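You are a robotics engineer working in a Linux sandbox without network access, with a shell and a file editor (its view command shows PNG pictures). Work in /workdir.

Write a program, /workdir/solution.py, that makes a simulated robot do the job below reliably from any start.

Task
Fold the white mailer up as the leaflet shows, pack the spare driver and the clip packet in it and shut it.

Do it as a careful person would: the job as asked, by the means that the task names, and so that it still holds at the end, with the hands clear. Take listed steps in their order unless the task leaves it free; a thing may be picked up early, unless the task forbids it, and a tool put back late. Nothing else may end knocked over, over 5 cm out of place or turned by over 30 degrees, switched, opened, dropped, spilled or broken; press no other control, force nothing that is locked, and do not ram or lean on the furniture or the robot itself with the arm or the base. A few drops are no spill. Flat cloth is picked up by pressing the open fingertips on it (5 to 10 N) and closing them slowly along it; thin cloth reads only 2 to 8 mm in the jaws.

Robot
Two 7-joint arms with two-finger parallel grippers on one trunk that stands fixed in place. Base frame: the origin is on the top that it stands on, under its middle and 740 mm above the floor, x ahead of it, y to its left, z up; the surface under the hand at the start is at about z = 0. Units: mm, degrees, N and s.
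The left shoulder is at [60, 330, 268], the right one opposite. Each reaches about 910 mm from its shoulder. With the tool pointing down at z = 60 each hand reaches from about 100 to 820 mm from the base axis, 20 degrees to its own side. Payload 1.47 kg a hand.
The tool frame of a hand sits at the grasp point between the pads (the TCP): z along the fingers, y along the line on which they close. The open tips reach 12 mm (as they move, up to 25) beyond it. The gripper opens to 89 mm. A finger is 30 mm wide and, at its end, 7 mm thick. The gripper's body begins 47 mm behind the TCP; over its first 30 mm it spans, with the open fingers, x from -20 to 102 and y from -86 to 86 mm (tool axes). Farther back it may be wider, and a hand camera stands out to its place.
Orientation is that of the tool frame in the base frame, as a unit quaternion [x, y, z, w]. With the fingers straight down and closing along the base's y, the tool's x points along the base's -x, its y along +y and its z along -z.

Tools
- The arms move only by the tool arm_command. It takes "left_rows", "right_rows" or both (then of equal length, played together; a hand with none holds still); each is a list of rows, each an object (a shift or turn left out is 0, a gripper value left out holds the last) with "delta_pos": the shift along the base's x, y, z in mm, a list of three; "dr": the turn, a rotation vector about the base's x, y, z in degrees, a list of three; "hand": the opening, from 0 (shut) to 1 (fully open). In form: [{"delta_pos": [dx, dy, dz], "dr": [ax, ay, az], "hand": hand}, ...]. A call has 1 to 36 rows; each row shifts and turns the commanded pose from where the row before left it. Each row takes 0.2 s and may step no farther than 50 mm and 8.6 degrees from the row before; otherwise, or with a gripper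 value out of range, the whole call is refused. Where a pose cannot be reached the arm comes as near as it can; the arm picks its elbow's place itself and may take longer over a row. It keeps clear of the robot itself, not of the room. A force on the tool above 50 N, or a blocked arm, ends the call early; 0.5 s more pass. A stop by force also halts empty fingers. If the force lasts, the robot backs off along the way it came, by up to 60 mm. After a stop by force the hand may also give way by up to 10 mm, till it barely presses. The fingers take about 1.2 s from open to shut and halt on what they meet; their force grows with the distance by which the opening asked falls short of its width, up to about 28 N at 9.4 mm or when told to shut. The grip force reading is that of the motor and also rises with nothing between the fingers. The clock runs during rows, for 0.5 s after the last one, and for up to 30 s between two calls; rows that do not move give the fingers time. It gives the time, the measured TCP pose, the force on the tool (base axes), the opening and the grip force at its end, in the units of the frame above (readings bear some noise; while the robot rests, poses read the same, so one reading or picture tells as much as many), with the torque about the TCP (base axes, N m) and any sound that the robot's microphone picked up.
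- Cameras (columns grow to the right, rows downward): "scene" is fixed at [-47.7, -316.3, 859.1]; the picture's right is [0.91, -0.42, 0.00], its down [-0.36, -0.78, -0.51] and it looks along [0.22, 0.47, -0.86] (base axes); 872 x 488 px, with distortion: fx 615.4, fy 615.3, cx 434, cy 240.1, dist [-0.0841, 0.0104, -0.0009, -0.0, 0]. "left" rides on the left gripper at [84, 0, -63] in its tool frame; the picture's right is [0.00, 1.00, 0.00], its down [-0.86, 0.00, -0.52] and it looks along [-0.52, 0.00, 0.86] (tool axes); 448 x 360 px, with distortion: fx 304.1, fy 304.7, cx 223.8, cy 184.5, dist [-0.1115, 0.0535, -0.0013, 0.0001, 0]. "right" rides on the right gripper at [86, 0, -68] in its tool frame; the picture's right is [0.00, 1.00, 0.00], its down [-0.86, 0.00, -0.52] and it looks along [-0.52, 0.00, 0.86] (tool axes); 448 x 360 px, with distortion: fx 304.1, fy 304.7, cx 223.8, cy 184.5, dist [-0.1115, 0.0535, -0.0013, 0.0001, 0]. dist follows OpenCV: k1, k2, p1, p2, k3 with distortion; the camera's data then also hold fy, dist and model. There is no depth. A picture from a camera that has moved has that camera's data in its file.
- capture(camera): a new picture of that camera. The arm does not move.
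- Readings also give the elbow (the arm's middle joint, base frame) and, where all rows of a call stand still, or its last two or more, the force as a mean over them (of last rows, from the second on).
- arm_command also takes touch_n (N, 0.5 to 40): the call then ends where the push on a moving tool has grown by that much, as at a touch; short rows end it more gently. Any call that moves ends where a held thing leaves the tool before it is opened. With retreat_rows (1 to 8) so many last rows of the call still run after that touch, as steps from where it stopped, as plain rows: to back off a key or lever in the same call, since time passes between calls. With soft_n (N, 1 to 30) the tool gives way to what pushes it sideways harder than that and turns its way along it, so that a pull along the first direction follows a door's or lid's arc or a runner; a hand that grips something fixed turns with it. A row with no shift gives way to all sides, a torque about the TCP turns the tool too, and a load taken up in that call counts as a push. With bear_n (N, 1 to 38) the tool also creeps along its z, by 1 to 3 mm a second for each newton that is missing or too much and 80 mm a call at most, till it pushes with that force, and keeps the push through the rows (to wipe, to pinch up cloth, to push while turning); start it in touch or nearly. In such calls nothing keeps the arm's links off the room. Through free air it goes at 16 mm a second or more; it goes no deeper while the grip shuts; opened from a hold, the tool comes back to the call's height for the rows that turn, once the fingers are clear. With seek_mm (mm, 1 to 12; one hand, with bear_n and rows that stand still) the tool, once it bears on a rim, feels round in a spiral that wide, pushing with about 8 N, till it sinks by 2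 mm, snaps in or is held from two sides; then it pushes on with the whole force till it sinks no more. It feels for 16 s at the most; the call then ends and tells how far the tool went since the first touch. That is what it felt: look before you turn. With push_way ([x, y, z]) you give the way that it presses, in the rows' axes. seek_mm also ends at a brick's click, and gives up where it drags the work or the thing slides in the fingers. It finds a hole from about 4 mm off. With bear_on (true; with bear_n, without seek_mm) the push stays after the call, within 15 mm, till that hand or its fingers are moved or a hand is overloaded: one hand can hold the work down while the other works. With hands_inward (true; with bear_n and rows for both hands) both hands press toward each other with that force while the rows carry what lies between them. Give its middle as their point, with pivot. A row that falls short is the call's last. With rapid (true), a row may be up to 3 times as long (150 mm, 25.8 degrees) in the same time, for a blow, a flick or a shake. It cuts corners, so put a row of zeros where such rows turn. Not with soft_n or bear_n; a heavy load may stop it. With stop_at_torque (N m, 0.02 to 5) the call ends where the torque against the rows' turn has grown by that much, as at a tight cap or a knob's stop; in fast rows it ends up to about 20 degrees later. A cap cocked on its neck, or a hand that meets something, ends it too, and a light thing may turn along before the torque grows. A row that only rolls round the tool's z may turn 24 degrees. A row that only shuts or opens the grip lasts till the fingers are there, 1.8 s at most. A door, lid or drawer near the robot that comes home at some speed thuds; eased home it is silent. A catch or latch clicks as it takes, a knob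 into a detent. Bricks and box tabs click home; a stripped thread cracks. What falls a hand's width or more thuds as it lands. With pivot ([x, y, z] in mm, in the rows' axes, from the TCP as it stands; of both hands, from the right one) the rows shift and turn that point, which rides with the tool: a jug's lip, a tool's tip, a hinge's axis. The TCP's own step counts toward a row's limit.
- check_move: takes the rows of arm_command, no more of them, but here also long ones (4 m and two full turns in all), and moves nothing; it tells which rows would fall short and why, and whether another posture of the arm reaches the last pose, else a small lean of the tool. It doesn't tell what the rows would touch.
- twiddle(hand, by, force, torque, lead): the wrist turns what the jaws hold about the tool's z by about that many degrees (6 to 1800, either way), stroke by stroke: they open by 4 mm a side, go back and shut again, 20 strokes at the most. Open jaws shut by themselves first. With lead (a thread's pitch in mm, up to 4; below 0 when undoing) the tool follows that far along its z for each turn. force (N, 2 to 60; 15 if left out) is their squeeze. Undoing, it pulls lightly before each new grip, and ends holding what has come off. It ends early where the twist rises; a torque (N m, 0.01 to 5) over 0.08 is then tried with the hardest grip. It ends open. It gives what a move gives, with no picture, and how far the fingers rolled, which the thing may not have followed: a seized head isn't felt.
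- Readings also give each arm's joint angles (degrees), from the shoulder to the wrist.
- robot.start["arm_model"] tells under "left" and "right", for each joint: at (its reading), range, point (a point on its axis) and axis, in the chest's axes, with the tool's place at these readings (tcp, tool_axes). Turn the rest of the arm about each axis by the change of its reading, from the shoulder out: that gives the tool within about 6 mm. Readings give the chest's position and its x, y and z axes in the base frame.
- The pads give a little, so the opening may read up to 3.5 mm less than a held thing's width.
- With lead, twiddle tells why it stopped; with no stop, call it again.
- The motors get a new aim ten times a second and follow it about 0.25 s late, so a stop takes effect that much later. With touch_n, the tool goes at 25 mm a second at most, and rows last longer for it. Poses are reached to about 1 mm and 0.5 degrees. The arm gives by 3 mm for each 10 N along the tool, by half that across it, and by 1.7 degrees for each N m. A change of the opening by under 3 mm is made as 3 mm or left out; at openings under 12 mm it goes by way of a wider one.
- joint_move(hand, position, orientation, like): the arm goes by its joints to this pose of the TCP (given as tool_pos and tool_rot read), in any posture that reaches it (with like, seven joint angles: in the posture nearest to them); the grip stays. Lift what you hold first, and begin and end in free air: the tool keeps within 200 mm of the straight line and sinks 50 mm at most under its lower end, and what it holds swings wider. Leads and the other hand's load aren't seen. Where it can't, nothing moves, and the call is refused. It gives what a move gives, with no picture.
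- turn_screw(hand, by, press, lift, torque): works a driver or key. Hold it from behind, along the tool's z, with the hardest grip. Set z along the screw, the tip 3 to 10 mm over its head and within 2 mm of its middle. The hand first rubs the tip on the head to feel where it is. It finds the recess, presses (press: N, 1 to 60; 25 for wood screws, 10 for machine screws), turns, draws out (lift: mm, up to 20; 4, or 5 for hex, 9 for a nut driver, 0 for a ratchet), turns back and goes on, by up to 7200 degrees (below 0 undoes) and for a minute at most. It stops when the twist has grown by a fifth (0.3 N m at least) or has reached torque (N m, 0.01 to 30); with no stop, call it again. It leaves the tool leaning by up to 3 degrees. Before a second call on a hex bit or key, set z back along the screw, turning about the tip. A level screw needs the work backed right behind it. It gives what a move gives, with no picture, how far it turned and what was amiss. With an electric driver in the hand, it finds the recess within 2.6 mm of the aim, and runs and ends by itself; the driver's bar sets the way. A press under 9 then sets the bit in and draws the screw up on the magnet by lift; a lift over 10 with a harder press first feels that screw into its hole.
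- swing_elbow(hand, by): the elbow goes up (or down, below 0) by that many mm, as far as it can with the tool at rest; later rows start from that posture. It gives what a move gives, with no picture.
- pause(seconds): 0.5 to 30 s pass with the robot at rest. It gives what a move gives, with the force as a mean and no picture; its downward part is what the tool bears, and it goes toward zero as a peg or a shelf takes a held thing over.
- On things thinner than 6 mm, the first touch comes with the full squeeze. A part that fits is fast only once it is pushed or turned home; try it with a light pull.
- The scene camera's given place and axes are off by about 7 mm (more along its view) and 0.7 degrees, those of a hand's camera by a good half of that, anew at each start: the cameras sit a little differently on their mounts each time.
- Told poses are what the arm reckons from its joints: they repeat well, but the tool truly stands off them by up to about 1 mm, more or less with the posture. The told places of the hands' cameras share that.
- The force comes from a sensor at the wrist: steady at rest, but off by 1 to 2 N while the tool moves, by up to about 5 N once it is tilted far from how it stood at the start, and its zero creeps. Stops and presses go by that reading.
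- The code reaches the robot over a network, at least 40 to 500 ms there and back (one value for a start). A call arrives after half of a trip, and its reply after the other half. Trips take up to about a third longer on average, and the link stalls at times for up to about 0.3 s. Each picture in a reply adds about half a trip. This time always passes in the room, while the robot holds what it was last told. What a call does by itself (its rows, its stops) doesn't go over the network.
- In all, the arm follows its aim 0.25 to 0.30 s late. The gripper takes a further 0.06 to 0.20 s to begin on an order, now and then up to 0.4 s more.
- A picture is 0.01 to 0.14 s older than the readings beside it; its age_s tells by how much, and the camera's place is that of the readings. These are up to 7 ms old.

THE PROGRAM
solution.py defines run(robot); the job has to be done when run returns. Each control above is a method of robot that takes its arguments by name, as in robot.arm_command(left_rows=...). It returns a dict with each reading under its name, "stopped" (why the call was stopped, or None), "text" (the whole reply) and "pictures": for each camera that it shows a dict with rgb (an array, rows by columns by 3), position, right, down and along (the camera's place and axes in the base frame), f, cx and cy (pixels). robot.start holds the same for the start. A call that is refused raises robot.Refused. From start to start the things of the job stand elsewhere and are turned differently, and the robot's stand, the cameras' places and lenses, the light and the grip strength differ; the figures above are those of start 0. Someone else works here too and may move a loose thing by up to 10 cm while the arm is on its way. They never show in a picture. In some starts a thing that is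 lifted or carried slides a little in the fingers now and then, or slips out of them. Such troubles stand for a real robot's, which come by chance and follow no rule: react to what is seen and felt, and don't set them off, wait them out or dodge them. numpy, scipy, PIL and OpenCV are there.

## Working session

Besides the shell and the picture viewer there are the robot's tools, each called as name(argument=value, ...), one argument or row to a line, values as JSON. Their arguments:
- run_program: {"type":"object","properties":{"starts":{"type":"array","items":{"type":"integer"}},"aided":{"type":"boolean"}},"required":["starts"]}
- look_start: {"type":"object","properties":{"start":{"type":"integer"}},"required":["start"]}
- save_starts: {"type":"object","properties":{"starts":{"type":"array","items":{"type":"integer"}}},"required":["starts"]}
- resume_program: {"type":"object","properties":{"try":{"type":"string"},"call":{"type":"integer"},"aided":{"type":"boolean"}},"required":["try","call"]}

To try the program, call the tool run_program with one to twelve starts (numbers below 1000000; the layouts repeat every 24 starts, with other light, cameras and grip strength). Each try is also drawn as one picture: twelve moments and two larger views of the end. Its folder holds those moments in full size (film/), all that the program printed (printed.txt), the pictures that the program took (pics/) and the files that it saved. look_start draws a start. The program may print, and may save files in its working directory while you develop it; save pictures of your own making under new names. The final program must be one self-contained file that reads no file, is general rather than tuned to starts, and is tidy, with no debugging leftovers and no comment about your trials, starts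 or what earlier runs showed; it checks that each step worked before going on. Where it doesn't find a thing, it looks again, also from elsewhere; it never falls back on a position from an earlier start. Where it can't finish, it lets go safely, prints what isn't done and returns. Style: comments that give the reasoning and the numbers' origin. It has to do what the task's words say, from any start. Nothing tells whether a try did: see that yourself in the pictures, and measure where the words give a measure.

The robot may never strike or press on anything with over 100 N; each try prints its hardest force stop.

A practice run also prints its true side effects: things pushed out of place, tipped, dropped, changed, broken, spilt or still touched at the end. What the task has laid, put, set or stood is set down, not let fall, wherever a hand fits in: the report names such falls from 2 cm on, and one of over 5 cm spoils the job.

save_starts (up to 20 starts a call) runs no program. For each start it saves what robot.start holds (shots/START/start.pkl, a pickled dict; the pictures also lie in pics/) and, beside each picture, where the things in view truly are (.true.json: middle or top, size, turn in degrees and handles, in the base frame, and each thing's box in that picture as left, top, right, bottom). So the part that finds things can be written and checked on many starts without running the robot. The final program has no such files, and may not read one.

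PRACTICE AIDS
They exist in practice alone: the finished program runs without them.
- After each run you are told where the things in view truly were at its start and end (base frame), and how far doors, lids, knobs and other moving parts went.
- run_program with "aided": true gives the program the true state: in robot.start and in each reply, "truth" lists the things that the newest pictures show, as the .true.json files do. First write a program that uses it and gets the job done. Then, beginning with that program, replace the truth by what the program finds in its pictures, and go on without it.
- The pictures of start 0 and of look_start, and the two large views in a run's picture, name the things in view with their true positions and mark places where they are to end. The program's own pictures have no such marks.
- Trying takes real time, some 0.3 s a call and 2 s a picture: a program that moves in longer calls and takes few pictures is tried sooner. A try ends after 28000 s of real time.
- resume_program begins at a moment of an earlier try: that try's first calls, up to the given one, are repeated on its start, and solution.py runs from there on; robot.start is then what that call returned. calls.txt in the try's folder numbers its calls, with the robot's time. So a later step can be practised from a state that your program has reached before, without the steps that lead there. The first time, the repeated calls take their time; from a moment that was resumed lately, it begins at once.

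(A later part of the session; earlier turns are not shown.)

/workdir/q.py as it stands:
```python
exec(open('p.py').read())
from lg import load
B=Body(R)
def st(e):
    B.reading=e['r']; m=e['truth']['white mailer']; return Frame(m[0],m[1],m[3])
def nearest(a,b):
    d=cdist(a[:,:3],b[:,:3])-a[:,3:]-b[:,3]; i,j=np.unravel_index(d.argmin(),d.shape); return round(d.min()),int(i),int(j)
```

```bash
cd /workdir && cat job.py dbg.py
```

```text
# ------------------------------------------------------------------ the job

ATTEMPTS = 5


class Job(Worker):
    """The steps of the leaflet. Each begins from what is seen, so that it can be done again if its check fails."""

    def __init__(self, robot):
        super().__init__(robot)
        self.plan = None
        self.near = 1           # the side of the mailer that is nearer to the leaflet
        self.empty = 1          # the side where the next item is to go

    def steps(self):
        driver, clips = self.scene.items
        return [('find the things', self.survey),
                ('draw the blank out', self.fetch),
                ('fold up the back wall', self.fold_back),
                ('fold up the front wall', self.fold_front),
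                ('fold in the first ears', lambda: self.fold_ears(self.near)),
                ('fold in the other ears', lambda: self.fold_ears(-self.near)),
                ('roll the first side wall in', lambda: self.fold_side(self.near, self.hold_ears)),
                ('roll the other side wall in', lambda: self.fold_side(-self.near, self.clamp)),
                ('pack the spare driver', lambda: self.pack(driver)),
                ('pack the clip packet', lambda: self.pack(clips)),
                ('fold in the first wing', lambda: self.fold_wing(self.near)),
                ('fold in the other wing', lambda: self.fold_wing(-self.near)),
                ('fold the tuck flap', lambda: self.fold_tuck(-self.near)),
                ('shut the lid', lambda: self.shut_lid(-self.near))]

    def survey(self):
        """Each hand looks at its end of the table and, from four sides, at the middle."""
        views, central = [], []
        for hand in HANDS:
            self.rise(hand, HIGH + 40)
        for hand in HANDS:
            self.park(hand)
            views.append(self.scene.view(hand))
        for s, hand in SIDE_HAND.items():
            for x, y, camera in ((270, 120, 90), (280, 40, 0), (230, -60, -90), (270, 0, 180)):
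                self.hover(hand, Way(vec(x, -s * y, HIGH + 30), attitude(-s * camera), OPEN))
                views.append(self.scene.view(hand))
            central.append(views[-3])
            self.park(hand)
        self.scene.survey(views, central)
        for item in self.scene.items:
            if not item.frame:
                self.find(item)
        self.plan = choose(plans(self.scene), 'fold the mailer')
        self.near = self.empty = leaflet_side(self.scene, self.plan.work)

    def find_blank(self, *creases):
        views = []
        for view in self.glances(self.mailer.frame.at(0, 110), 3):
            views.append(view)
            if self.scene.track(views, creases):
                return
        raise Trouble('the mailer was not found')

    def put_aside(self, item, route):
        """Move an item if it is in the way or can't be taken for packing where it lies; tells whether it did."""
        scene, places = self.scene, {self.plan.work, *self.plan.sides.values()}
        if (is_aside(scene, item, item.frame.at(0, 0), places, route)
                and any(room > 0.5 for room, _ in packing_grips(scene, item, item.frame, places))):
            return False
        hand, grip, frame = choose(moves_aside(scene, item, places, route), f'take the {item.name}')
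        goal = carried(grip, item.frame, frame)
        with self.in_hand(item, hand, grip), self.trying(hand, goal):
            self.put_down(item, hand, goal)
        item.frame = frame
        return True

    def make_way(self, item, route):
        for _ in range(3):
            if item.doubted:
                self.find(item)
            if not self.put_aside(item, route):
                return
        raise Trouble(f'the {item.name} is still in the way')

    def fetch(self):
        """Bring the flat blank to the staging place, and leave its tuck flap raised as a handle."""
        staging, work = self.plan.staging, self.plan.work
        for _ in range(5):
            route = plan_route(self.scene, staging)
            for item in self.scene.items:
                self.make_way(item, [self.mailer.frame, *route, Frame(*np.mean([staging[:3], work[:3]], axis=0))])
            self.find_blank(*[flap for flap in HANDLES if flap in self.mailer.loose()])
            if self.is_staged():
                return
            self.draw_blank(route)
        raise Trouble('the blank does not come to its place')

    def is_staged(self):
        """The tuck flap shoves the blank back by about 10 mm when it is let go, which does no harm."""
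        blank, staging = self.mailer.frame, self.plan.staging
        return (np.linalg.norm(staging.local(blank.at(0, 10))) < AMPLE and abs(wrap(blank.yaw - staging.yaw)) < 4
                and self.mailer.angles['tuck'] > FLAT + 5)

    def draw_blank(self, route):
        """The fingers slide on flat card as easily as the card on the table, so it is drawn by a raised flap."""
        body = self.body
        flap, hand, planned, holder, route = choose(grips_on_blank(self.scene, route), 'pick up the blank')
        before = self.mailer.frame
        self.park(OTHER[hand])
        ways = drawing_ways(self.mailer, flap, planned, route)
        with self.trying(hand, ways[0]):
            self.hover(hand, *ways)
        with self.trying(OTHER[hand], holder):
            self.hover(OTHER[hand], holder)
            self.hold(OTHER[hand], holder, 25, heading(planned.bearing(0)) * HANDLES[flap].load * 0.3)
        self.look(hand)
        blank = self.mailer.frame
        hinge = planned.moved(before, blank)
        if np.linalg.norm(planned.local(hinge.at(0, 0))) > AMPLE:
            raise Trouble('the blank has been moved')
        self.take_flap(hand, hinge, flap)
        grip = body.aim[hand].shifted(UP * 6)
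        body.go(hand, grip)
        self.park(OTHER[hand])
        body.go(hand, *[carried(grip, blank, frame) for frame in route], speed=100, spin=25)
        self.check_pinched(hand)
        self.mailer.frame = route[-1]
        # The jaws follow the flap as it springs back, or it would push the blank away.
        body.go(hand, carried(hinge.way(28, 0, grip.point[2], 90, width=26), blank, route[-1]), speed=25)

    def fold_back(self):
        """Lift back wall and lid together by the tuck flap, go on to the work place, and crease the wall there.

        A crease that is held for some seconds keeps 0.58 of its angle, so the wall is taken to its stop at 136.
        """
        body, side, work = self.body, self.plan.holder, self.plan.work
        hand, helper, back = SIDE_HAND[-side], SIDE_HAND[side], self.mailer.angles['back']
        if back < 10 and not self.is_staged():
            self.fetch()
        self.park(hand)
        self.hold(helper, *self.sighted(helper, floor_way(self.box(side))), 20)
        box = self.box(side)
        self.hover(hand, *raising_ways(box, work))
        self.take_flap(hand, tuck_frame(box), 'tuck')
        self.mailer.angles['back'] = 45
        body.go(hand, *[raising_way(box, a) for a in range(8, 89, 8) if a > back], speed=120)
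        body.wait(2)
        body.go(hand, *[raising_way(box, a) for a in range(80, 55, -8)], speed=120)
        self.check_pinched(hand)
        del self.holds[helper]
        body.go(helper, body.aim[helper].at_height(60), box.way(130, -12, 160, 0))
        body.go(hand, raising_way(work.side(side), 56), speed=80)
        self.mailer.frame = work
        self.mailer.angles.update(back=56, tuck=34)
        self.hold(helper, *self.sighted(helper, far_pin_way(self.box(side))), 28)
        box = self.box(side)
        body.go(hand, *[raising_way(box, a) for a in range(64, 121, 8)], speed=120)
        body.go(hand, *[raising_way(box, a) for a in (128, 136, 141)], speed=50)
        body.wait(8)
        body.go(hand, *[raising_way(box, a) for a in range(136, 79, -8)], speed=120)
        body.grip(hand, 60)
        self.mailer.angles.update(back=79, tuck=5)
        self.inspect(-side, 0, 'back')
        self.expect('the back wall', 'back', 65)

    def expect(self, what, crease, least):
        if self.mailer.angles[crease] < least:
            raise Trouble(f'{what} stands at only {self.mailer.angles[crease]:.0f} degrees')

    def fold_front(self):
        """Pick the front wall up by its edge, then push it over to its stop with the side of a finger."""
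        body = self.body
        side = choose(((room_at_front(self.scene, self.box(s)), s) for s in (self.near, -self.near)),
                      'raise the front wall')
        hand = SIDE_HAND[-side]
        if self.mailer.angles['front'] < FLAT:
            self.park(hand)
            self.hold(OTHER[hand], *self.sighted(OTHER[hand], brace_way(self.box(side))), 28,
                      heading(self.box(side).bearing(-90)) * 6)
            hinge = hinge_frame(self.box(side), 'front', -32, -90)
            self.hover(hand, edge_way(hinge, WALL + 8, 10))
            self.pry(hand, hinge, 'front')
            self.mailer.angles['front'] = 27
        self.pin(side)
        rise, sweep = front_wall_ways(self.box(side))
        if body.aim[hand].point[2] > 100:
            self.travel(hand, *rise[:2], sweep[-1])
        body.go(hand, *rise, *sweep, speed=50)
        body.wait(5)
        body.go(hand, *sweep[::-1], *rise[:4:-1], rise[5].at_height(80), speed=60)
        self.mailer.angles['front'] = 79
        self.inspect(-side, 0, 'front', 'back')
        self.expect('the front wall', 'front', 62)

    def fold_ears(self, side):
        body, hand = self.body, SIDE_HAND[side]
        self.hold_front(-side, self.plan.sides[side])
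        self.inspect(side, 0, 'back')
        front, back, away = ear_ways(self.box(side), self.mailer.angles['back'])
        self.travel(hand, *front, *back)
        for ways in (front, back):
            body.go(hand, *ways, speed=70)
            body.wait(3)
        body.go(hand, *away, speed=70)
        ears = ('front ear', side), ('back ear', side)
        self.mailer.angles.update(dict.fromkeys(ears, 85), back=62)
        self.inspect(side, 0, 'back', *ears)
        for ear in ears:
            self.expect('an ear', ear, 70)

    def hold_ears(self, side, place):
        """Keep front and back wall upright by pinching both ears of one side."""
        body, hand, leaning = self.body, SIDE_HAND[side], self.mailer.angles['back'] < 73
        if leaning:
            self.hold_front(-side, place)
        above, ear, ears = self.sighted(hand, *[side_way(self.box(side), EAR_X + 0.5, y, z, 30, forward=lean)
                                                for y, z, lean in ((32 * leaning, 85, 0), (32, 29, 0), (1, 27, 8))])
        body.go(hand, above, speed=200)
        if leaning:
            # Folding the ears has pushed the back wall out; drawn upright once, it stands like the front wall again.
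            body.go(hand, ear, speed=50)
            self.pinch(hand)
            box = self.mailer.frame
            body.go(hand, *[swung(body.aim[hand], box.at(0, HALF_WIDTH, CARD / 2), heading(box.yaw) * angle)
                            for angle in (9, 18, 27)], speed=40)
            body.wait(1)
            body.grip(hand, 30)
            body.go(hand, ear, speed=50)        # off the front ear, in case that has been pushed aside
        body.go(hand, ears, speed=50)
        self.park(OTHER[hand])
        self.mailer.angles.update(front=79, back=79)
        free = body.force(hand)
        body.grip(hand, 0)
        # The walls rest at 79 degrees. The side wall passes between them, and over the ears, if both stand at
        # 84 to 91: for that the ears' tips have to go down by 8.2 mm.
        floor = body.measured(hand).point[2] - 8.2
        for _ in range(14):
            height = body.measured(hand).point[2] - floor
            if height < 0.7 or body.force(hand)[2] > 35:
                break
            self.sink(hand, min(3, height * 0.6), free)
        body.press(hand, -UP * 5, free)
        for _ in range(3):      # ears that stuck on the way have then slipped too far
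            height = body.measured(hand).point[2] - floor
            if height < -0.7:
                self.sink(hand, height, free)
        self.holds[hand] = Hold('ears', lambda: self.release_ears(hand))
        self.mailer.angles.update(front=88, back=88)

    def release_ears(self, hand):
        self.body.grip(hand, 30)
        self.mailer.angles.update({wall: 79 for wall in ('front', 'back') if wall not in self.mailer.locked})

    def sink(self, hand, depth, free):
        """Go down, giving way to what pushes sideways."""
        step = (self.body.force(hand) - free) * vec(1, 1, 0) / 8 - UP * depth
        self.body.go(hand, self.body.aim[hand].shifted(step), speed=30)

    def crease_side(self, side):
        """Lift a side flap by its end, held upright: that bends all three of its creases the right way."""
        body, hand, flap = self.body, SIDE_HAND[side], ('inner', side)
        hinge = side_frame(self.box(side))
        self.hover(hand, edge_way(hinge, HANDLES[flap].length + 8, 10), *roll_ways(self.box(side)))
        hinge = self.take_flap(hand, hinge, flap, 14)       # so far forward, the hand passes the lid's wing
        arc = [lifted(hinge.way(0, 0, 40, 90), hinge, HANDLES[flap].length, a) for a in range(12, 85, 12)]
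        self.mailer.angles.update({('outer', side): 46, ('rim', side): 10, flap: 24})
        body.go(hand, *arc, speed=80)
        body.wait(2)
        body.go(hand, *arc[:2:-1], speed=80)
        self.check_pinched(hand)
        body.grip(hand, 30)
        body.go(hand, body.aim[hand].at_height(135))

    def press_wall(self, hand, squeeze):
        """Press a rolled side wall down; tells whether its tab clicked. That takes 20 N; 40 N set the top square."""
        body, clicks = self.body, self.body.clicks
        body.grip(hand, squeeze)
        with contextlib.suppress(Stopped):      # a stop only ends the push early
            for _ in range(12):
                lack = 40 - body.force(hand)[2]
                if lack < 3:
                    break
                self.sink(hand, min(3, lack / 3), 0)
            body.wait(3)
            body.go(hand, body.aim[hand].at_height(body.measured(hand).point[2] + 1))
        return body.clicks > clicks

    def latch(self, hand):
        """Bring the tab of a rolled side wall into its slot; tells whether it went in.

        If it sticks on the floor, the jaws draw it in with their full force. A front or back wall that leans in
        holds the side wall back too, and springs back once the other hand eases its grip on the ears.
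        """
        body = self.body
        latched = self.press_wall(hand, 7) or self.press_wall(hand, 0)
        if self.holding(OTHER[hand], 'ears'):
            body.grip(OTHER[hand], 14)
        if not latched:
            body.go(hand, body.aim[hand].shifted(UP * 3))
            body.grip(hand, 16)
            latched = any(self.press_wall(hand, squeeze) for squeeze in (7, 0, 0))
        return self.press_wall(hand, 7) or latched

    def roll_side(self, side):
        """Roll a side flap over the ears and press its tab into the slot."""
        body, hand, creases = self.body, SIDE_HAND[side], side_creases(side)
        rolled = self.mailer.stance(creases[-1])[0] > 125
        ways = roll_ways(self.box(side), rolled)
        if rolled:
            self.travel(hand, *ways)
        else:
            self.crease_side(side)
        self.mailer.angles.update(zip(creases, (51, 40, 71)))       # to where it springs back unless it latches
        body.go(hand, *ways, speed=80)
        latched = self.latch(hand)
        body.grip(hand, 40)
        body.go(hand, body.aim[hand].at_height(60), self.box(side).way(80, -14, 110, -90, width=40))
        if not latched:
            raise Trouble('the tab of the side wall did not click home')

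    def fold_side(self, side, steady):
        """Finish a side wall while the other hand steadies the box."""
        mailer = self.mailer
        creases = outer, _, inner = side_creases(side)
        if inner not in mailer.locked:
            steady(-side, self.plan.sides[side])
            self.inspect(side, -90, *[crease for crease in (outer, inner) if crease in mailer.loose()])
            if mailer.angles[outer] < 80:       # it stays upright only with its tab in the slot
                self.roll_side(side)
            mailer.locked |= {*creases, ('front ear', side), ('back ear', side), 'front', 'back'}
            mailer.angles.update(dict.fromkeys(mailer.locked, 90))
        self.park(SIDE_HAND[-side])
        self.inspect(side, -90)

    def is_packed(self, item, side):
        self.park(SIDE_HAND[-side])
        place = item.place_in(self.inspect(side, -90), self.mailer.frame)
        if place is not None:
            item.frame, self.empty = None, -1 if place > 0 else 1
        return place is not None

    def pack(self, item):
        scene, body = self.scene, self.body
        if item.doubted and self.is_packed(item, -self.near):       # it has slipped out of the jaws over the box
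            return
        item.doubted = True
        self.make_way(item, [])
        hand, camera = choose(packing_grips(scene, item, item.frame, [self.mailer.frame]), f'take the {item.name}')
        with self.in_hand(item, hand, item_way(item.frame, item.size, camera)):
            self.carry(item, hand, *packing_ways(self.box(self.empty), item.size))
            self.look(hand)
            self.set_down(item, hand, *packing_ways(self.box(self.empty), item.size), 6)
        body.go(hand, body.aim[hand].shifted(-body.aim[hand].rot[:, 2] * 75), speed=80)
        if not self.is_packed(item, 1 if hand == SIDE_HAND[1] else -1):
            raise Trouble(f'the {item.name} is not seen in the box')

    def fold_wing(self, side):
        """Fold a wing flat against the lid for a second; it springs back to 96 degrees."""
        body, hand = self.body, SIDE_HAND[side]
        self.clamp(-side, self.plan.sides[side])
        self.inspect(side, 0)
        box = self.box(side)
        ways = wing_ways(box)
        self.travel(hand, *ways)
        body.go(hand, *ways[1:], speed=80)
        body.grip(hand, 0)
        body.wait(1)
        body.go(hand, *[box.way(x, y, z, 0, 0, 33, width, pad=-90)
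                        for x, y, z, width in ((57, 28, 124, 30), (80, 16, 120, 44), (130, 16, 120, 44))], speed=80)
        self.mailer.angles['wing', side] = 96
        self.inspect(side, 0, ('wing', side))
        self.expect('the wing', ('wing', side), 87)

    def fold_tuck(self, side):
        body, hand = self.body, SIDE_HAND[side]
        self.clamp(-side, self.plan.sides[side])
        box = self.box(side)
        # The lid gives way backward, as the hand can't lean over far enough by itself.
        bend = [tuck_way(box, -25 * t, 78 * t) for t in (0.25, 0.5, 0.75, 1)]
        self.travel(hand, tuck_way(box, 0, self.mailer.angles['tuck'], 60), *bend, *itertools.chain(*closing_ways(box)))
        self.pinch(hand)
        body.go(hand, *bend, speed=60)
        body.wait(5)
        body.go(hand, tuck_way(box, -14, 62), tuck_way(box, -4, 45), speed=60)
        body.grip(hand, 66)
        body.go(hand, box.way(44, 32, 185, 180, width=66), box.way(44, 32, 228, 180, width=66))
        self.mailer.angles['tuck'] = 35

    def shut_lid(self, side):
        body, hand = self.body, SIDE_HAND[side]
        if self.mailer.angles['lid'] > 15:
            raise Trouble('the lid is too far down to be led in again')
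        self.clamp(-side, self.plan.sides[side])
        box = self.box(side)
        sweep, lead, home = closing_ways(box)
        if not self.is_low(hand):
            self.travel(hand, *sweep, *lead, *home)
        body.go(hand, *sweep[:3], speed=80)
        free = body.force(hand)
        body.go(hand, *sweep[3:], speed=50)
        self.park(OTHER[hand])
        self.mailer.angles.update(lid=36, tuck=65)      # to where they spring back unless the flap goes in
        body.go(hand, *lead[:-2], speed=50)
        if body.touches(hand, lead[-2:], 7):
            raise Trouble('the tuck flap has come down on the front wall')
        body.go(hand, *home, speed=50)
        body.push(hand, -UP, 12, 12, free)
        body.wait(5)
        height = body.measured(hand).point[2]
        body.go(hand, body.aim[hand].at_height(150))
        self.mailer.angles.update(lid=90, tuck=90)
        view = self.inspect(side, 0)
        # With the flap outside, the lid stops 6 mm short and springs half open again, so that the flap juts out.
        if height > WALL + CARD or view.bare(self.box(side).place(np.linspace((-40, -66, 112), (40, -66, 112)))) < 0.5:
            raise Trouble('the lid does not stay shut')

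    def attempt(self, name, step):
        """Try a step a few times. Before it is repeated, see where the mailer and the creases that it bent are."""
        before = dict(self.mailer.angles)
        for count in range(ATTEMPTS):
            try:
                if count:
                    self.let_go()
                if count and self.plan:
                    self.find_blank(*[c for c in self.mailer.loose() if abs(self.mailer.angles[c] - before[c]) > 5])
                step()
                return True
            except Trouble as trouble:
                print(f'Could not {name}: {trouble}.')
        return False


def run(robot):
    job = Job(robot)
    undone = [name for name, _ in itertools.dropwhile(lambda step: job.attempt(*step), job.steps())]
    job.let_go()
    print('Not done: ' + ', '.join(undone) + '.' if undone else 'The mailer is packed and shut.')


# ---- development helpers
import pickle as _pickle, sys as _sys, time as _time, traceback as _tb
_T0 = _time.time()
TRUTH, SHOWN, LOG, LOOKS = {}, {}, [], []
np.set_printoptions(precision=1, suppress=True, linewidth=200)
NAMES = {'front': 'front wall', 'back': 'back wall', 'lid': 'lid', 'tuck': 'tuck flap'}
for _s, _h in SIDE_HAND.items():
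    NAMES.update({(a, _s): f'{_h} {b}' for a, b in (('front ear',) * 2, ('back ear',) * 2, ('wing', 'lid wing'), ('outer', 'outer wall'), ('rim', 'wall top'), ('inner', 'inner wall'))})
_ab = lambda n: ''.join(x[0] for x in n.split())


def true_frame(name='white mailer'):
    t = TRUTH[name]
    return Frame(t['centre'][0], t['centre'][1], t['yaw'])


def snapshot():
    return {n: t['now'] if 'now' in t else (*t['centre'], t['yaw'], t.get('tilt', 0)) for n, t in TRUTH.items() if n != 'inside'}


class Spy:
    def __init__(s, robot):
        s.robot = robot; s.start = robot.start; s.Refused = robot.Refused; s.sim = type(robot).__name__ == 'Sim'; s.calls = 0; s.note(robot.start)
    def note(s, r):
        s.fresh = set()
        for t in r.get('truth', []):
            n = t['name'].replace('white mailer ', ''); TRUTH[n] = t; s.fresh.add(n)
        return r
    def __getattr__(s, name):
        def call(**kw):
            try: r = s.note(getattr(s.robot, name)(**kw)); s.calls += 1
            except s.Refused as x:
                LOG[-1].setdefault('refused', []).append((name, kw, str(x))); print('refused after', s.calls, str(x)[:60]); raise
            extra = ' '.join(l[:200] for l in r.get('text', '').split('\n') if l and not l.startswith(('stops so far', 'time', 'left_', 'right_', 'chest', 'left joints', 'right joints'))) if name != 'capture' else ''
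            where = [f for f in _tb.extract_stack() if f.name not in ('call', 'play', 'move', 'go', 'run', '<module>', '<lambda>', 'wrapped', '_run_code', '_run_module_as_main', '<genexpr>', '_track')]
            LOG.append(dict(n=s.calls, name=name, where='/'.join(f.name for f in where), extra=extra, truth=snapshot(), fresh=s.fresh, aim={h: tuple(JOB.body.aim[h].point) for h in HANDS},
                            r={k: v for k, v in r.items() if k.startswith(('time', 'left_', 'right_'))}))
            return r
        return call


def state():
    if 'white mailer' not in TRUTH: return f"#{JOB.body.robot.calls} {JOB.body.reading['time']:.0f}s"
    m = TRUTH['white mailer']
    return ' '.join([f"#{JOB.body.robot.calls} {JOB.body.reading['time']:.0f}s ({m['centre'][0]:.0f} {m['centre'][1]:.0f} {m['yaw']:.0f}{' t%d' % m['tilt'] if m['tilt'] else ''})",
                     *[f"{_ab(n)}={t['now']:.0f}" for n, t in sorted(TRUTH.items()) if abs(t.get('now', 0) - SHOWN.get(n, 0)) > 2.5 and not SHOWN.update({n: t['now']})]])


def save():
    _pickle.dump(dict(log=LOG, looks=LOOKS, marks=MARKS), open(LOGFILE, 'wb'))


MARKS = []
LOGFILE = 'log.pkl'
_view, _plain_track, _steps, _init, _run = Scene.view, Scene.track, Job.steps, Job.__init__, run


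def _logged_view(self, hand):
    v = _view(self, hand); v.index = len(LOOKS)
    LOOKS.append(dict(n=self.body.robot.calls, hand=hand, pic={**v.picture, 'rgb': cv2.imencode('.png', np.asarray(v.picture['rgb'], np.uint8))[1]}, balls=v.robot_balls, error=v.camera.error.copy(), tint=v.camera.table_tint,
                      truth=snapshot(), fresh=self.body.robot.fresh, where=LOG[-1]['where'], frame=self.mailer.frame and tuple(self.mailer.frame), angles=dict(self.mailer.angles)))
    return v


def _track(self, views, creases):
    ok = _plain_track(self, views, creases); m = self.mailer
    LOOKS[views[-1].index].update(creases=creases, ok=ok, share=self.share, locked=set(m.locked), got=(tuple(m.frame), dict(m.angles)), views=[v.index for v in views])
    if TRUE_TRACK and m.angles['back'] > 10:
        m.frame = true_frame(); m.angles.update({c: TRUTH[NAMES[c]]['now'] for c in creases if NAMES[c] in self.body.robot.fresh}); return True
    return ok


def memory(job):
    s = job.scene
    return dict(cams={h: (c.error.tolist(), float(c.table_tint)) for h, c in s.cameras.items()}, frame=tuple(map(float, s.mailer.frame)), angles={k: float(v) for k, v in s.mailer.angles.items()},
                leaflet=s.leaflet.frame and tuple(map(float, s.leaflet.frame)), table=s.table.tolist(), ahead=float(s.ahead), items=[(i.frame and tuple(map(float, i.frame)), i.size.tolist()) for i in s.items],
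                plan=(tuple(map(float, job.plan.work)), tuple(map(float, job.plan.staging)), job.plan.holder, {k: tuple(map(float, v)) for k, v in job.plan.sides.items()}), near=job.near, locked=set(s.mailer.locked), holds={h: v.name for h, v in job.holds.items()})


def recall(job, m):
    s = job.scene
    for h, (e, t) in m['cams'].items(): s.cameras[h].error = np.r_[e, 0, 0][:8]; s.cameras[h].table_tint = t
    s.mailer.frame = Frame(*m['frame'][:3]); s.mailer.angles = m['angles']; s.leaflet.frame = m['leaflet'] and Frame(*m['leaflet'][:3]); s.table = np.array(m['table']); s.ahead = m.get('ahead', 625)
    for i, (f, z) in zip(s.items, m['items']): i.frame = f and Frame(*f[:3]); i.size = np.array(z)
    p = m['plan']; job.plan = Plan(Frame(*p[1][:3]), p[2], Frame(*p[0][:3]), {k: Frame(*(p[3][k] if p[3:] else p[0])[:3]) for k in (1, -1)}); job.near = m['near']; s.mailer.locked = m.get('locked', set()); job.let_go()


def _logged_steps(self):
    def wrap_step(index, name, step):
        def wrapped():
            try: step(); MARKS.append((index + 1, self.body.robot.calls, memory(self)))
            finally:
                if VERBOSE or self.body.robot.sim or not MARKS or MARKS[-1][0] != index + 1: print(index, state(), *([f'plan {np.array(self.plan.work[:3])} {np.array(self.plan.staging[:3])} {self.plan.holder} {self.near}'] if index == 0 and self.plan else [])); save()
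                if self.body.robot.sim: print('      ', self.body.robot.robot.report()); self.body.robot.robot.draw(name)
        return name, wrapped
    return [wrap_step(i, *s) for i, s in enumerate(_steps(self))][FIRST:LAST]


def _spied_init(self, robot):
    global JOB
    JOB = self; _init(self, Spy(robot))
    if MEMORY: recall(self, MEMORY)


def print(*a, _p=print): _p(*([a[0][:40]] if str(a[0]).startswith('Not done:') else a))


def run(robot):
    try: _run(robot)
    finally:
        JOB.body.robot.capture(camera='scene'); print('end', state(), round(_time.time() - _T0)); save()


Scene.view, Scene.track, Job.steps, Job.__init__ = _logged_view, _track, _logged_steps, _spied_init
TRUE_TRACK, FIRST, LAST, MEMORY, VERBOSE = False, 0, None, None, False
```

```bash
cd /workdir && awk 'length>120{print FILENAME":"FNR": "length}' core.py vision.py scene.py ways.py plan.py hands.py job.py; cat ed.py; ls runs | tail -3; ls runs/061* | head -20
```

```text
scene.py:149: 121
hands.py:38: 123
def sub(f,a,b,n=1):
    s=open(f).read(); assert s.count(a)==n,(f,s.count(a),a[:60]); open(f,'w').write(s.replace(a,b))
def between(f,a,b,new):
    s=open(f).read(); assert s.count(a)==1,(f,s.count(a),a); i=s.index(a); j=s.index(b,i+1) if b else len(s); open(f,'w').write(s[:i]+new+s[j:])
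061_start73
061_start80
061_start81
runs/061_start58:
calls.txt
film
film.png
log.pkl
pics
printed.txt
solution.py

runs/061_start60:
calls.txt
film
film.png
log.pkl
pics
printed.txt
solution.py

runs/061_start62:
calls.txt
```

```bash
cd /workdir && for d in runs/061*/*/; do echo $d; cat $d/printed.txt | cut -c1-260; done 2>/dev/null | head -60; cat lg.py
```

```text
runs/061_start58/film/
runs/061_start58/pics/
runs/061_start60/film/
runs/061_start60/pics/
runs/061_start62/film/
runs/061_start62/pics/
runs/061_start66/film/
runs/061_start66/pics/
runs/061_start73/film/
runs/061_start73/pics/
runs/061_start80/film/
runs/061_start80/pics/
runs/061_start81/film/
runs/061_start81/pics/
"""lg.py RUN[/START] from:to[:step] [hands] : compact listing of a try's log"""
import sys,glob,pickle,os
from core import *
def load(r):
    if r.startswith('m'): return pickle.load(open(f'/tmp/log{r[1:]}.pkl','rb'))
    a=r.split('/'); D=pickle.load(open(glob.glob(f"runs/{a[0]}_start{a[1] if a[1:] else '*'}/log.pkl")[0],'rb'))
    for e in D['log']: e['extra']=re.sub(r'stops so far.*? N ?|; the commanded pose.*','',e['extra'])
    return D
ab=lambda n:''.join(x[0] for x in n.split())
def listing(D,sl,hands='lr'):
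    last={n:np.array(v) for n,v in D['log'][max(0,(sl.start or 0)-1)]['truth'].items()} if sl.start else {}; w0=None; f=lambda v:' '.join('%.0f'%x for x in v).replace('-0','0')
    for e in D['log'][sl]:
        T=e['truth']; m=T['white mailer']; F=Frame(m[0],m[1],m[3]); r=e['r']; o=[e['n']]; w='/'.join(e['where'].split('/')[-2:])
        if 'left_tool_pos' not in r: print(e['n'],'picture'); continue
        if w!=w0: o.append(w); w0=w
        for h in HANDS:
            p=np.array(r[h+'_tool_pos'])+Rotation.from_quat(r[h+'_tool_rot']).as_matrix()@fingertip(max(0,r[h+'_grip_width']))
            if h[0] in hands and p[2]<240: o.append(f"{h[0].upper()}({f(F.local(p))})f({f(F.local(r[h+'_contact_force']+F.at(0,0)))})w{r[h+'_grip_width']:.0f}")
        for n,v in T.items():
            if np.abs(np.array(v)-last.get(n,0)).max()>1.5: last[n]=np.array(v); o.append(f"{ab(n)}={f(np.ravel(v))}")
        print(*o,e['extra'][:200])
if __name__=='__main__':
    a=[int(x) if x else None for x in sys.argv[2].split(':')]
    if a[0] and a[0]>0: a[0]-=1
    listing(load(sys.argv[1]),slice(*a),*sys.argv[3:])
```

```bash
cd /workdir && for d in runs/061*/; do echo $d; cat $d/printed.txt | cut -c1-260; done 2>/dev/null | head -60
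```

```text
runs/061_start58/
refused after 52 it found no way there; nothing moved
The mailer is packed and shut.
end #508 1125s (299 19 -91) bw=91 fw=89 lbe=89 lfe=89 liw=89 llw=102 low=90 lwt=90 l=92 rbe=89 rfe=89 riw=89 rlw=102 row=90 rwt=90 tf=88 1828
runs/061_start60/
The mailer is packed and shut.
end #505 928s (300 20 -91) bw=91 fw=89 lbe=89 lfe=89 liw=91 llw=101 low=90 lwt=89 l=92 rbe=89 rfe=89 riw=89 rlw=101 row=90 rwt=91 tf=88 1549
runs/061_start62/
The mailer is packed and shut.
end #519 1107s (299 -1 -82) bw=91 fw=89 lbe=89 lfe=89 liw=92 llw=102 low=90 lwt=88 l=92 rbe=89 rfe=89 riw=89 rlw=97 row=90 rwt=90 tf=88 2003
runs/061_start66/
The mailer is packed and shut.
end #529 1086s (263 -2 -82) bw=91 fw=89 lbe=89 lfe=89 liw=91 llw=97 low=90 lwt=88 l=92 rbe=89 rfe=89 riw=90 rlw=102 row=90 rwt=90 tf=88 1977
runs/061_start73/
The mailer is packed and shut.
end #495 1132s (300 -18 -90) bw=91 fw=89 lbe=89 lfe=89 liw=89 llw=98 low=90 lwt=91 l=92 rbe=89 rfe=89 riw=91 rlw=98 row=90 rwt=88 tf=88 1851
runs/061_start80/
The mailer is packed and shut.
end #503 901s (296 -19 -89) bw=91 fw=89 lbe=89 lfe=89 liw=88 llw=96 low=90 lwt=91 l=92 rbe=89 rfe=89 riw=90 rlw=96 row=90 rwt=89 tf=88 1429
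runs/061_start81/
8 #397 717s (305 20 -90) bw=89 fw=90 lbe=89 lfe=89 liw=90 low=90 lwt=90 rbe=89 rfe=89 riw=86 row=90 rwt=94 tf=4
Could not pack the spare driver: stopped (left hand): the held thing left the tool; the commanded pose is now the measured one.
The mailer is packed and shut.
end #532 970s (296 18 -92) liw=92 llw=96 lwt=87 l=92 riw=89 rlw=96 rwt=91 tf=88 1587
```

View /workdir/runs/061_start81/film.png

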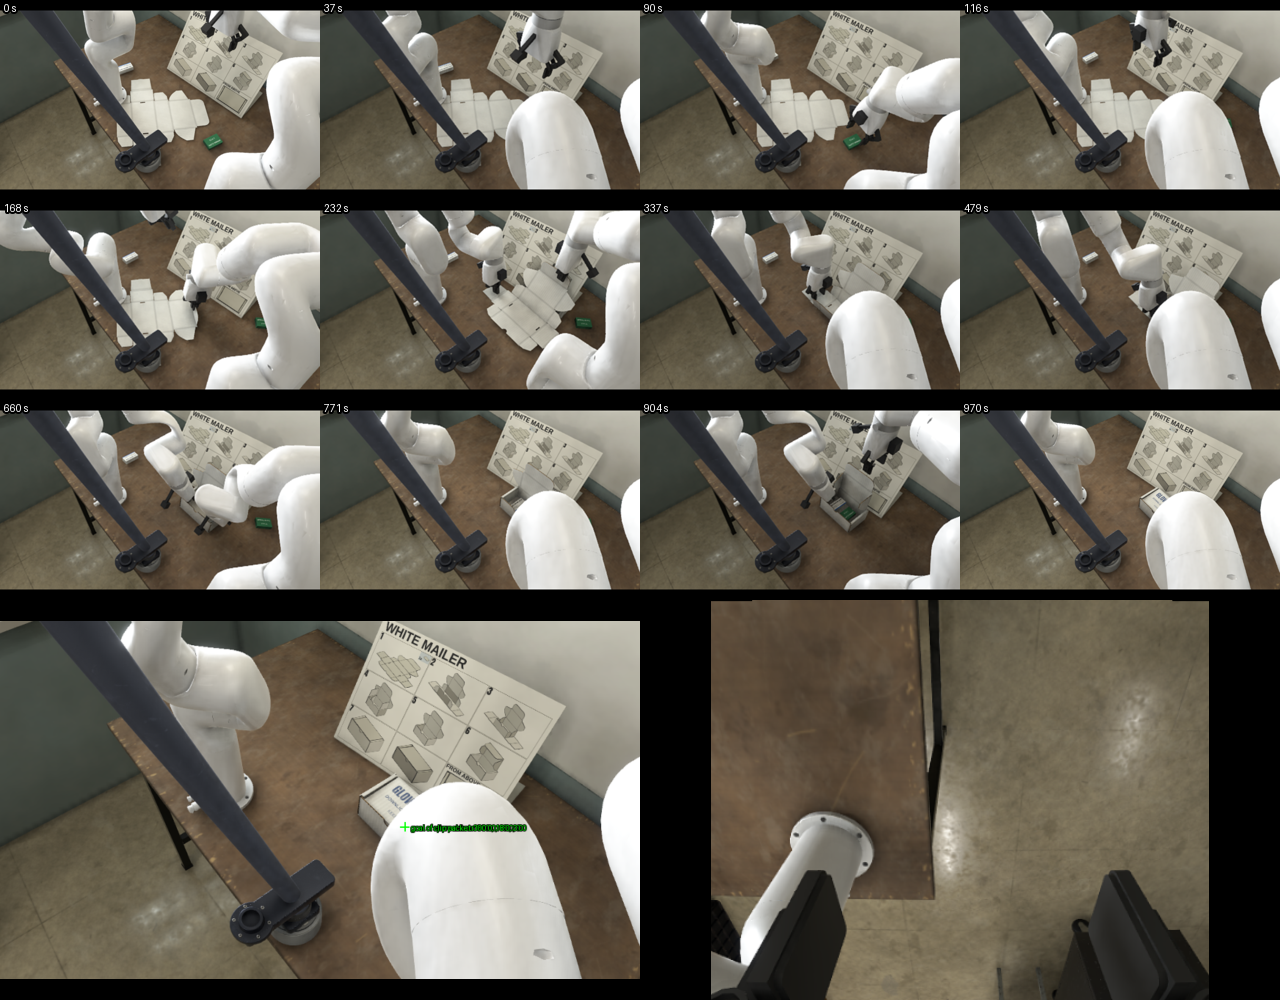

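```bash
cd /workdir && export OMP_NUM_THREADS=1 OPENBLAS_NUM_THREADS=1 PYTHONPATH=$PYTHONPATH:. && python lg.py 061/81 388:418 l | cut -c1-200; cat sl.py; cat lf.py; cat mv.py
```

```text
388 hover/grip 
389 swing/swing 
390 pick/travel L(-460 -43 62)f(0 0 0)w66 
391 picture
392 in_hand/pick L(-461 -43 39)f(0 0 0)w66 
393 L(-461 -43 17)f(0 0 0)w66 
394 picture
395 pick/grip L(-461 -44 12)f(0 0 0)w36 
396 carry/rise sd=261 480 269 -180 0 
397 swing/swing sd=301 451 11 151 0 heard: thud stopped (left hand): the held thing left the tool
398 
399 hover/grip 
400 swing/swing 
401 
402 
403 picture
404 
405 
406 
407 picture
408 
409 
410 picture
411 hover/grip 
412 swing/swing 
413 pick/travel L(-431 -3 62)f(0 0 0)w66 
414 picture
415 in_hand/pick L(-431 -4 39)f(1 0 0)w66 
416 L(-431 -3 17)f(1 0 0)w66 
417 picture
418 pick/grip L(-431 -4 12)f(1 0 0)w36 sd=301 451 11 149 0 
"""sl.py RUN/START..: item carries"""
from lg import *
for r in sys.argv[1:]:
    L=[e for e in load(r)['log'] if 'left_tool_pos' in e['r']]
    for i,e in enumerate(L):
        if e['where'].endswith('pick/grip'):
            h=min(HANDS,key=lambda h:e['r'][h+'_tool_pos'][2]); o=[]; t0=e['r']['time']; j=i
            while j==i or any(w in L[j]['where'] for w in('carry','set_down')):
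                x=L[j]; p=x['r'][h+'_tool_pos']; o.append('%.1f(%.0f,%.0f,%.0f)w%.0f%s'%(x['r']['time']-t0,*p,x['r'][h+'_grip_width'],'!' if 'left the' in x['extra'] or 'thud' in x['extra'] else '')); j+=1
            print(r,e['n'],h[0],*o[:4],o[-1][:4])
"""lf.py RUN/START [limit]: logged poses near the leaflet (as first seen) or wall"""
exec(open('q.py').read())
from lg import load
for r in sys.argv[2:]:
    D=load(r); S=Scene(B); v=[e['truth']['leaflet'] for e in D['log'] if 'leaflet' in e['truth']][0]; S.leaflet.frame=Frame(v[0],v[1],v[3]); lim=float(sys.argv[1]); last=None
    for e in D['log']:
        if 'left_tool_pos' not in e['r']: continue
        B.reading=e['r']
        for h in HANDS:
            b=B.balls(h); g=[S.leaflet_gap(x[None]) for x in b]; w=640-(b[:,0]+b[:,3])
            for tag,a in (('leaf',g),('wall',w)):
                if min(a)<lim:
                    o=(r,h[0],tag,int(min(a))//4,int(np.argmin(a)))
                    if o!=last: print(r,e['n'],'/'.join(e['where'].split('/')[1:]),h[0],tag,round(min(a)),'ball',np.argmin(a),np.round(e['r'][h+'_joint angles']).astype(int))
                    last=o
"""mv.py RUN/START.. : when the leaflet moved; step marks"""
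from lg import *
for r in sys.argv[1:]:
    D=load(r); last=None; print(r,'marks',[(m[0],m[1]) for m in D['marks']])
    m=D['marks'][0][2]; print('  plan',np.round(m['plan'][0][:3]),np.round(m['plan'][1][:3]),m['plan'][2],{k:np.round(v[:3]).tolist() for k,v in m['plan'][3].items()},'leaflet seen',m['leaflet'] and np.round(m['leaflet'][:3]))
    seen=0
    for e in D['log']:
        v=e['truth'].get('leaflet')
        if v is None: continue
        v=np.array(v)
        if last is None or np.abs(v-last).max()>1.5: print('  ',seen,e['n'],e['where'],v.round()); last=v
        if 'leaflet' in e['fresh']: seen=e['n']
```

```bash
cd /workdir && export OMP_NUM_THREADS=1 OPENBLAS_NUM_THREADS=1 PYTHONPATH=$PYTHONPATH:. && python sl.py $(ls -d runs/059_* runs/060_* runs/061_* | sed 's#runs/##; s#_start#/#' | grep -v /41) 2>&1 | cut -c1-170 | head -70
```

```text
059/37 31 l 0.0(172,156,29)w74 1.4(172,156,119)w74 3.8(320,316,118)w74 4.9(319,316,68)w74 10.8
059/37 353 l 0.0(326,321,36)w36 2.1(326,322,294)w36 5.5(301,-35,294)w36 8.1(299,-34,113)w36 16.7
059/37 376 r 0.0(249,-506,30)w42 2.2(249,-505,293)w42 6.2(301,-5,293)w42 8.9(301,-4,108)w42 16.6
059/39 32 r 0.0(102,-63,31)w42 1.3(102,-64,124)w42 3.6(326,-320,123)w42 4.6(326,-320,70)w42 10.6
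059/39 364 l 0.0(180,527,36)w36 2.0(179,527,294)w36 5.2(300,32,293)w36 7.6(301,34,114)w36 15.7
059/39 387 r 0.0(326,-321,30)w41 1.9(325,-321,293)w41 5.1(300,4,293)w41 7.5(301,4,108)w41 15.5
059/43 32 r 0.0(160,-70,30)w41 1.5(160,-70,123)w41 3.8(325,-320,123)w41 5.1(326,-320,70)w41 11.6
059/43 388 l 0.0(5,569,36)w36 2.2(5,570,294)w36 5.4(456,416,402)w36 7.7(299,34,293)w36 19.1
059/43 412 r 0.0(325,-321,30)w41 2.2(325,-321,293)w41 5.5(300,5,293)w41 8.4(300,4,107)w41 17.0
059/46 32 r 0.0(132,-116,30)w41 1.5(132,-116,124)w41 4.0(326,-320,123)w41 5.3(326,-320,70)w41 11.7
059/46 362 l 0.0(302,407,36)w36 2.2(302,406,294)w36 6.2(301,34,293)w36 9.2(302,34,113)w36 18.2
059/46 385 r 0.0(325,-320,30)w42 2.2(325,-320,293)w42 5.6(301,5,294)w42 8.5(301,5,108)w42 17.2
059/47 32 l 0.0(204,90,36)w36 1.5(204,90,125)w36 3.6(326,320,124)w36 4.8(325,320,75)w36 11.3
059/47 357 l 0.0(325,321,36)w36 2.0(326,321,208)w29! 3.2(326,320,294)w29 3.2(
059/47 378 l 0.0(335,313,36)w36 2.0(335,313,240)w28! 4.0(335,314,294)w28 4.0(
059/47 399 l 0.0(370,343,36)w36 2.2(371,343,294)w36 5.8(303,-35,293)w36 8.7(303,-36,113)w36 16.6
059/47 422 r 0.0(12,-564,30)w41 2.3(12,-564,293)w41 5.8(478,-412,458)w41 8.9(305,-6,293)w41 21.3
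059/50 31 r 0.0(85,-148,27)w61 1.6(84,-148,119)w61 3.5(320,-330,118)w61 5.0(319,-330,67)w61 11.6
059/50 361 l 0.0(259,322,36)w36 2.2(260,322,294)w36 5.8(302,33,293)w36 9.1(302,34,113)w36 18.0
059/50 384 r 0.0(324,-321,30)w41 2.2(324,-321,294)w41 5.6(301,4,292)w41 8.7(302,4,108)w41 17.9
059/51 44 l 0.0(218,139,36)w36 1.6(218,139,124)w36 4.0(326,320,124)w36 5.4(326,320,76)w36 12.4
059/51 62 r 0.0(169,-457,28)w61 1.7(169,-457,119)w61 3.2(200,-551,118)w61 4.6(200,-549,67)w61 11.6
059/51 417 l 0.0(327,320,36)w36 2.6(327,320,294)w36 6.2(302,-35,294)w36 9.5(303,-35,113)w36 18.7
059/51 440 r 0.0(205,-542,31)w41 2.6(205,-541,293)w41 5.8(302,-4,292)w41 9.2(304,-5,108)w41 18.2
060/131 35 l 0.0(9,214,34)w36 1.4(8,215,122)w36 3.4(175,196,110)w36 5.1(320,308,122)w36 12.3
060/131 55 r 0.0(104,-505,31)w42 1.4(104,-504,122)w42 2.5(153,-568,121)w42 3.6(152,-567,70)w42 9.6(
060/131 377 l 0.0(320,325,36)w36 2.1(319,326,294)w36 6.9(302,-34,294)w36 9.3(303,-35,114)w36 17.9
060/131 400 r 0.0(155,-564,30)w41 2.1(154,-564,294)w41 6.4(302,-4,293)w41 8.8(304,-4,108)w41 17.3
060/141 32 r 0.0(281,-121,30)w41 1.6(281,-121,124)w41 4.3(466,-140,123)w41 6.4(466,-140,71)w41 13.2
060/141 408 l 0.0(133,621,36)w36 2.4(134,621,294)w36 7.1(298,34,294)w36 10.2(299,32,113)w36 18.3
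060/141 431 r 0.0(466,-141,30)w41 2.2(466,-141,293)w41 6.0(299,4,293)w41 9.2(300,4,108)w41 17.9
060/53 32 r 0.0(119,-193,30)w42 1.3(118,-193,122)w42 3.2(331,-321,121)w42 4.2(330,-320,69)w42 9.8(
060/53 360 l 0.0(196,530,36)w36 1.9(196,530,294)w36 5.3(302,34,293)w36 7.6(304,34,113)w36 15.2
060/53 383 r 0.0(324,-320,30)w42 1.9(324,-319,294)w42 5.0(303,5,293)w41 7.3(305,5,108)w41 15.1
060/62 31 l 0.0(166,446,28)w74 1.4(166,445,117)w74 3.1(208,540,116)w74 4.3(208,540,67)w74 10.4
060/62 50 r 0.0(-7,-180,30)w42 2.2(-7,-180,289)w42 8.1(-62,-230,439)w42 13.0(320,-356,289)w42 18.9
060/62 420 l 0.0(160,496,36)w36 2.2(160,496,295)w36 6.3(300,12,293)w36 9.1(302,13,113)w36 17.4
060/62 443 r 0.0(334,-366,30)w42 2.1(334,-365,293)w42 5.0(306,-16,293)w42 7.7(309,-17,108)w42 17.3
060/66 31 l 0.0(152,476,34)w36 1.6(152,476,122)w36 3.3(212,540,122)w36 4.5(212,540,74)w36 10.8
060/66 50 r 0.0(184,-104,30)w42 1.4(184,-104,124)w42 3.3(481,-175,123)w42 4.6(480,-174,70)w42 10.9
060/68 33 l 0.0(146,93,36)w36 1.5(146,93,124)w36 4.0(320,314,123)w36 5.2(320,314,76)w36 11.6
060/68 388 l 0.0(320,327,36)w36 2.2(319,326,294)w36 7.1(301,-34,293)w36 9.9(300,-36,114)w36 18.4
060/68 411 r 0.0(196,-485,30)w41 2.3(196,-485,294)w41 5.8(301,-4,293)w41 8.6(301,-4,108)w41 17.4
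060/73 31 l 0.0(218,98,36)w36 1.8(218,98,125)w36 5.3(466,139,124)w36 6.7(465,140,76)w36 13.9
060/79 31 l 0.0(118,136,30)w74 1.4(117,136,119)w74 3.5(320,316,117)w74 4.6(320,316,69)w74 10.1
060/79 49 r 0.0(193,-460,30)w41 1.3(193,-460,121)w41 3.1(252,-488,121)w41 4.1(251,-488,70)w41 10.1
060/79 404 l 0.0(324,318,36)w36 2.1(324,318,294)w36 5.4(302,-34,293)w36 7.7(303,-35,113)w36 15.6
060/79 427 r 0.0(262,-477,30)w41 2.0(262,-476,293)w41 4.9(302,-5,292)w41 7.3(304,-5,108)w41 15.9
061/58 32 l 0.0(186,394,31)w36 1.6(185,394,119)w36 4.0(295,460,119)w36 6.2(296,460,70)w36 12.1
061/58 51 r 0.0(53,-108,30)w41 1.7(54,-108,123)w41 4.5(245,-87,151)w41 10.5(324,-316,124)w41 18.7
061/58 394 l 0.0(286,461,36)w36 2.3(286,461,294)w36 5.2(300,34,293)w36 8.4(300,34,114)w36 17.1
061/58 417 r 0.0(323,-316,30)w41 2.3(323,-316,294)w41 5.0(300,6,292)w41 8.2(300,6,108)w41 16.9
061/60 32 r 0.0(171,-186,31)w42 1.4(171,-186,122)w42 3.0(331,-321,121)w42 4.0(331,-321,70)w42 10.1
061/60 392 l 0.0(217,572,36)w36 1.9(216,572,294)w36 4.8(304,36,293)w36 7.1(303,35,113)w36 15.2
061/60 415 r 0.0(327,-319,30)w41 1.9(326,-319,294)w41 5.1(302,8,293)w41 7.4(304,7,108)w41 15.2
061/62 31 l 0.0(166,446,28)w74 1.4(166,445,117)w74 3.2(208,540,115)w74 4.4(208,540,68)w74 10.5
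061/62 50 r 0.0(-6,-181,30)w42 2.1(-6,-181,288)w42 5.0(-32,-149,350)w42 8.1(320,-356,288)w42 17.0
061/62 404 l 0.0(199,545,36)w36 2.1(199,545,294)w36 5.7(299,13,293)w36 8.5(299,13,113)w36 16.7
061/62 427 r 0.0(335,-368,30)w42 2.1(334,-368,293)w42 4.4(304,-16,293)w42 7.1(304,-17,107)w42 15.5
061/66 31 l 0.0(152,476,34)w36 1.6(152,476,122)w36 3.5(212,540,121)w36 4.7(212,540,74)w36 11.0
061/66 50 r 0.0(184,-104,30)w42 1.4(183,-104,124)w42 4.1(479,-173,123)w42 6.0(480,-174,70)w42 12.3
061/66 411 l 0.0(205,540,36)w36 2.2(205,540,295)w36 5.5(259,14,294)w36 8.4(260,14,113)w36 16.7
061/66 435 r 0.0(480,-176,30)w42 2.2(480,-176,293)w42 4.4(264,-15,293)w42 7.1(266,-14,108)w42 15.1
061/73 31 l 0.0(217,98,36)w36 1.7(216,99,124)w36 4.4(466,140,124)w36 5.9(466,140,76)w36 13.0
061/73 380 l 0.0(465,140,36)w36 2.5(465,141,294)w36 6.6(300,-33,293)w36 9.9(300,-34,113)w36 19.5
061/73 403 r 0.0(156,-594,30)w41 2.6(156,-592,293)w41 6.2(299,-3,292)w41 9.5(301,-4,108)w41 18.5
061/80 31 l 0.0(279,121,36)w36 1.3(279,122,124)w36 3.3(326,321,124)w36 4.4(326,320,76)w36 10.2
061/80 388 l 0.0(325,321,35)w36 2.0(325,321,294)w36 5.5(300,-34,293)w36 7.7(299,-34,114)w36 15.7
061/80 411 r 0.0(182,-517,30)w41 2.1(181,-516,293)w41 5.7(299,-4,293)w41 8.1(300,-4,108)w41 15.8
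061/81 32 l 0.0(208,432,34)w36 1.3(208,432,122)w36 2.7(272,480,122)w36 3.7(271,480,74)w36 9.6(
```

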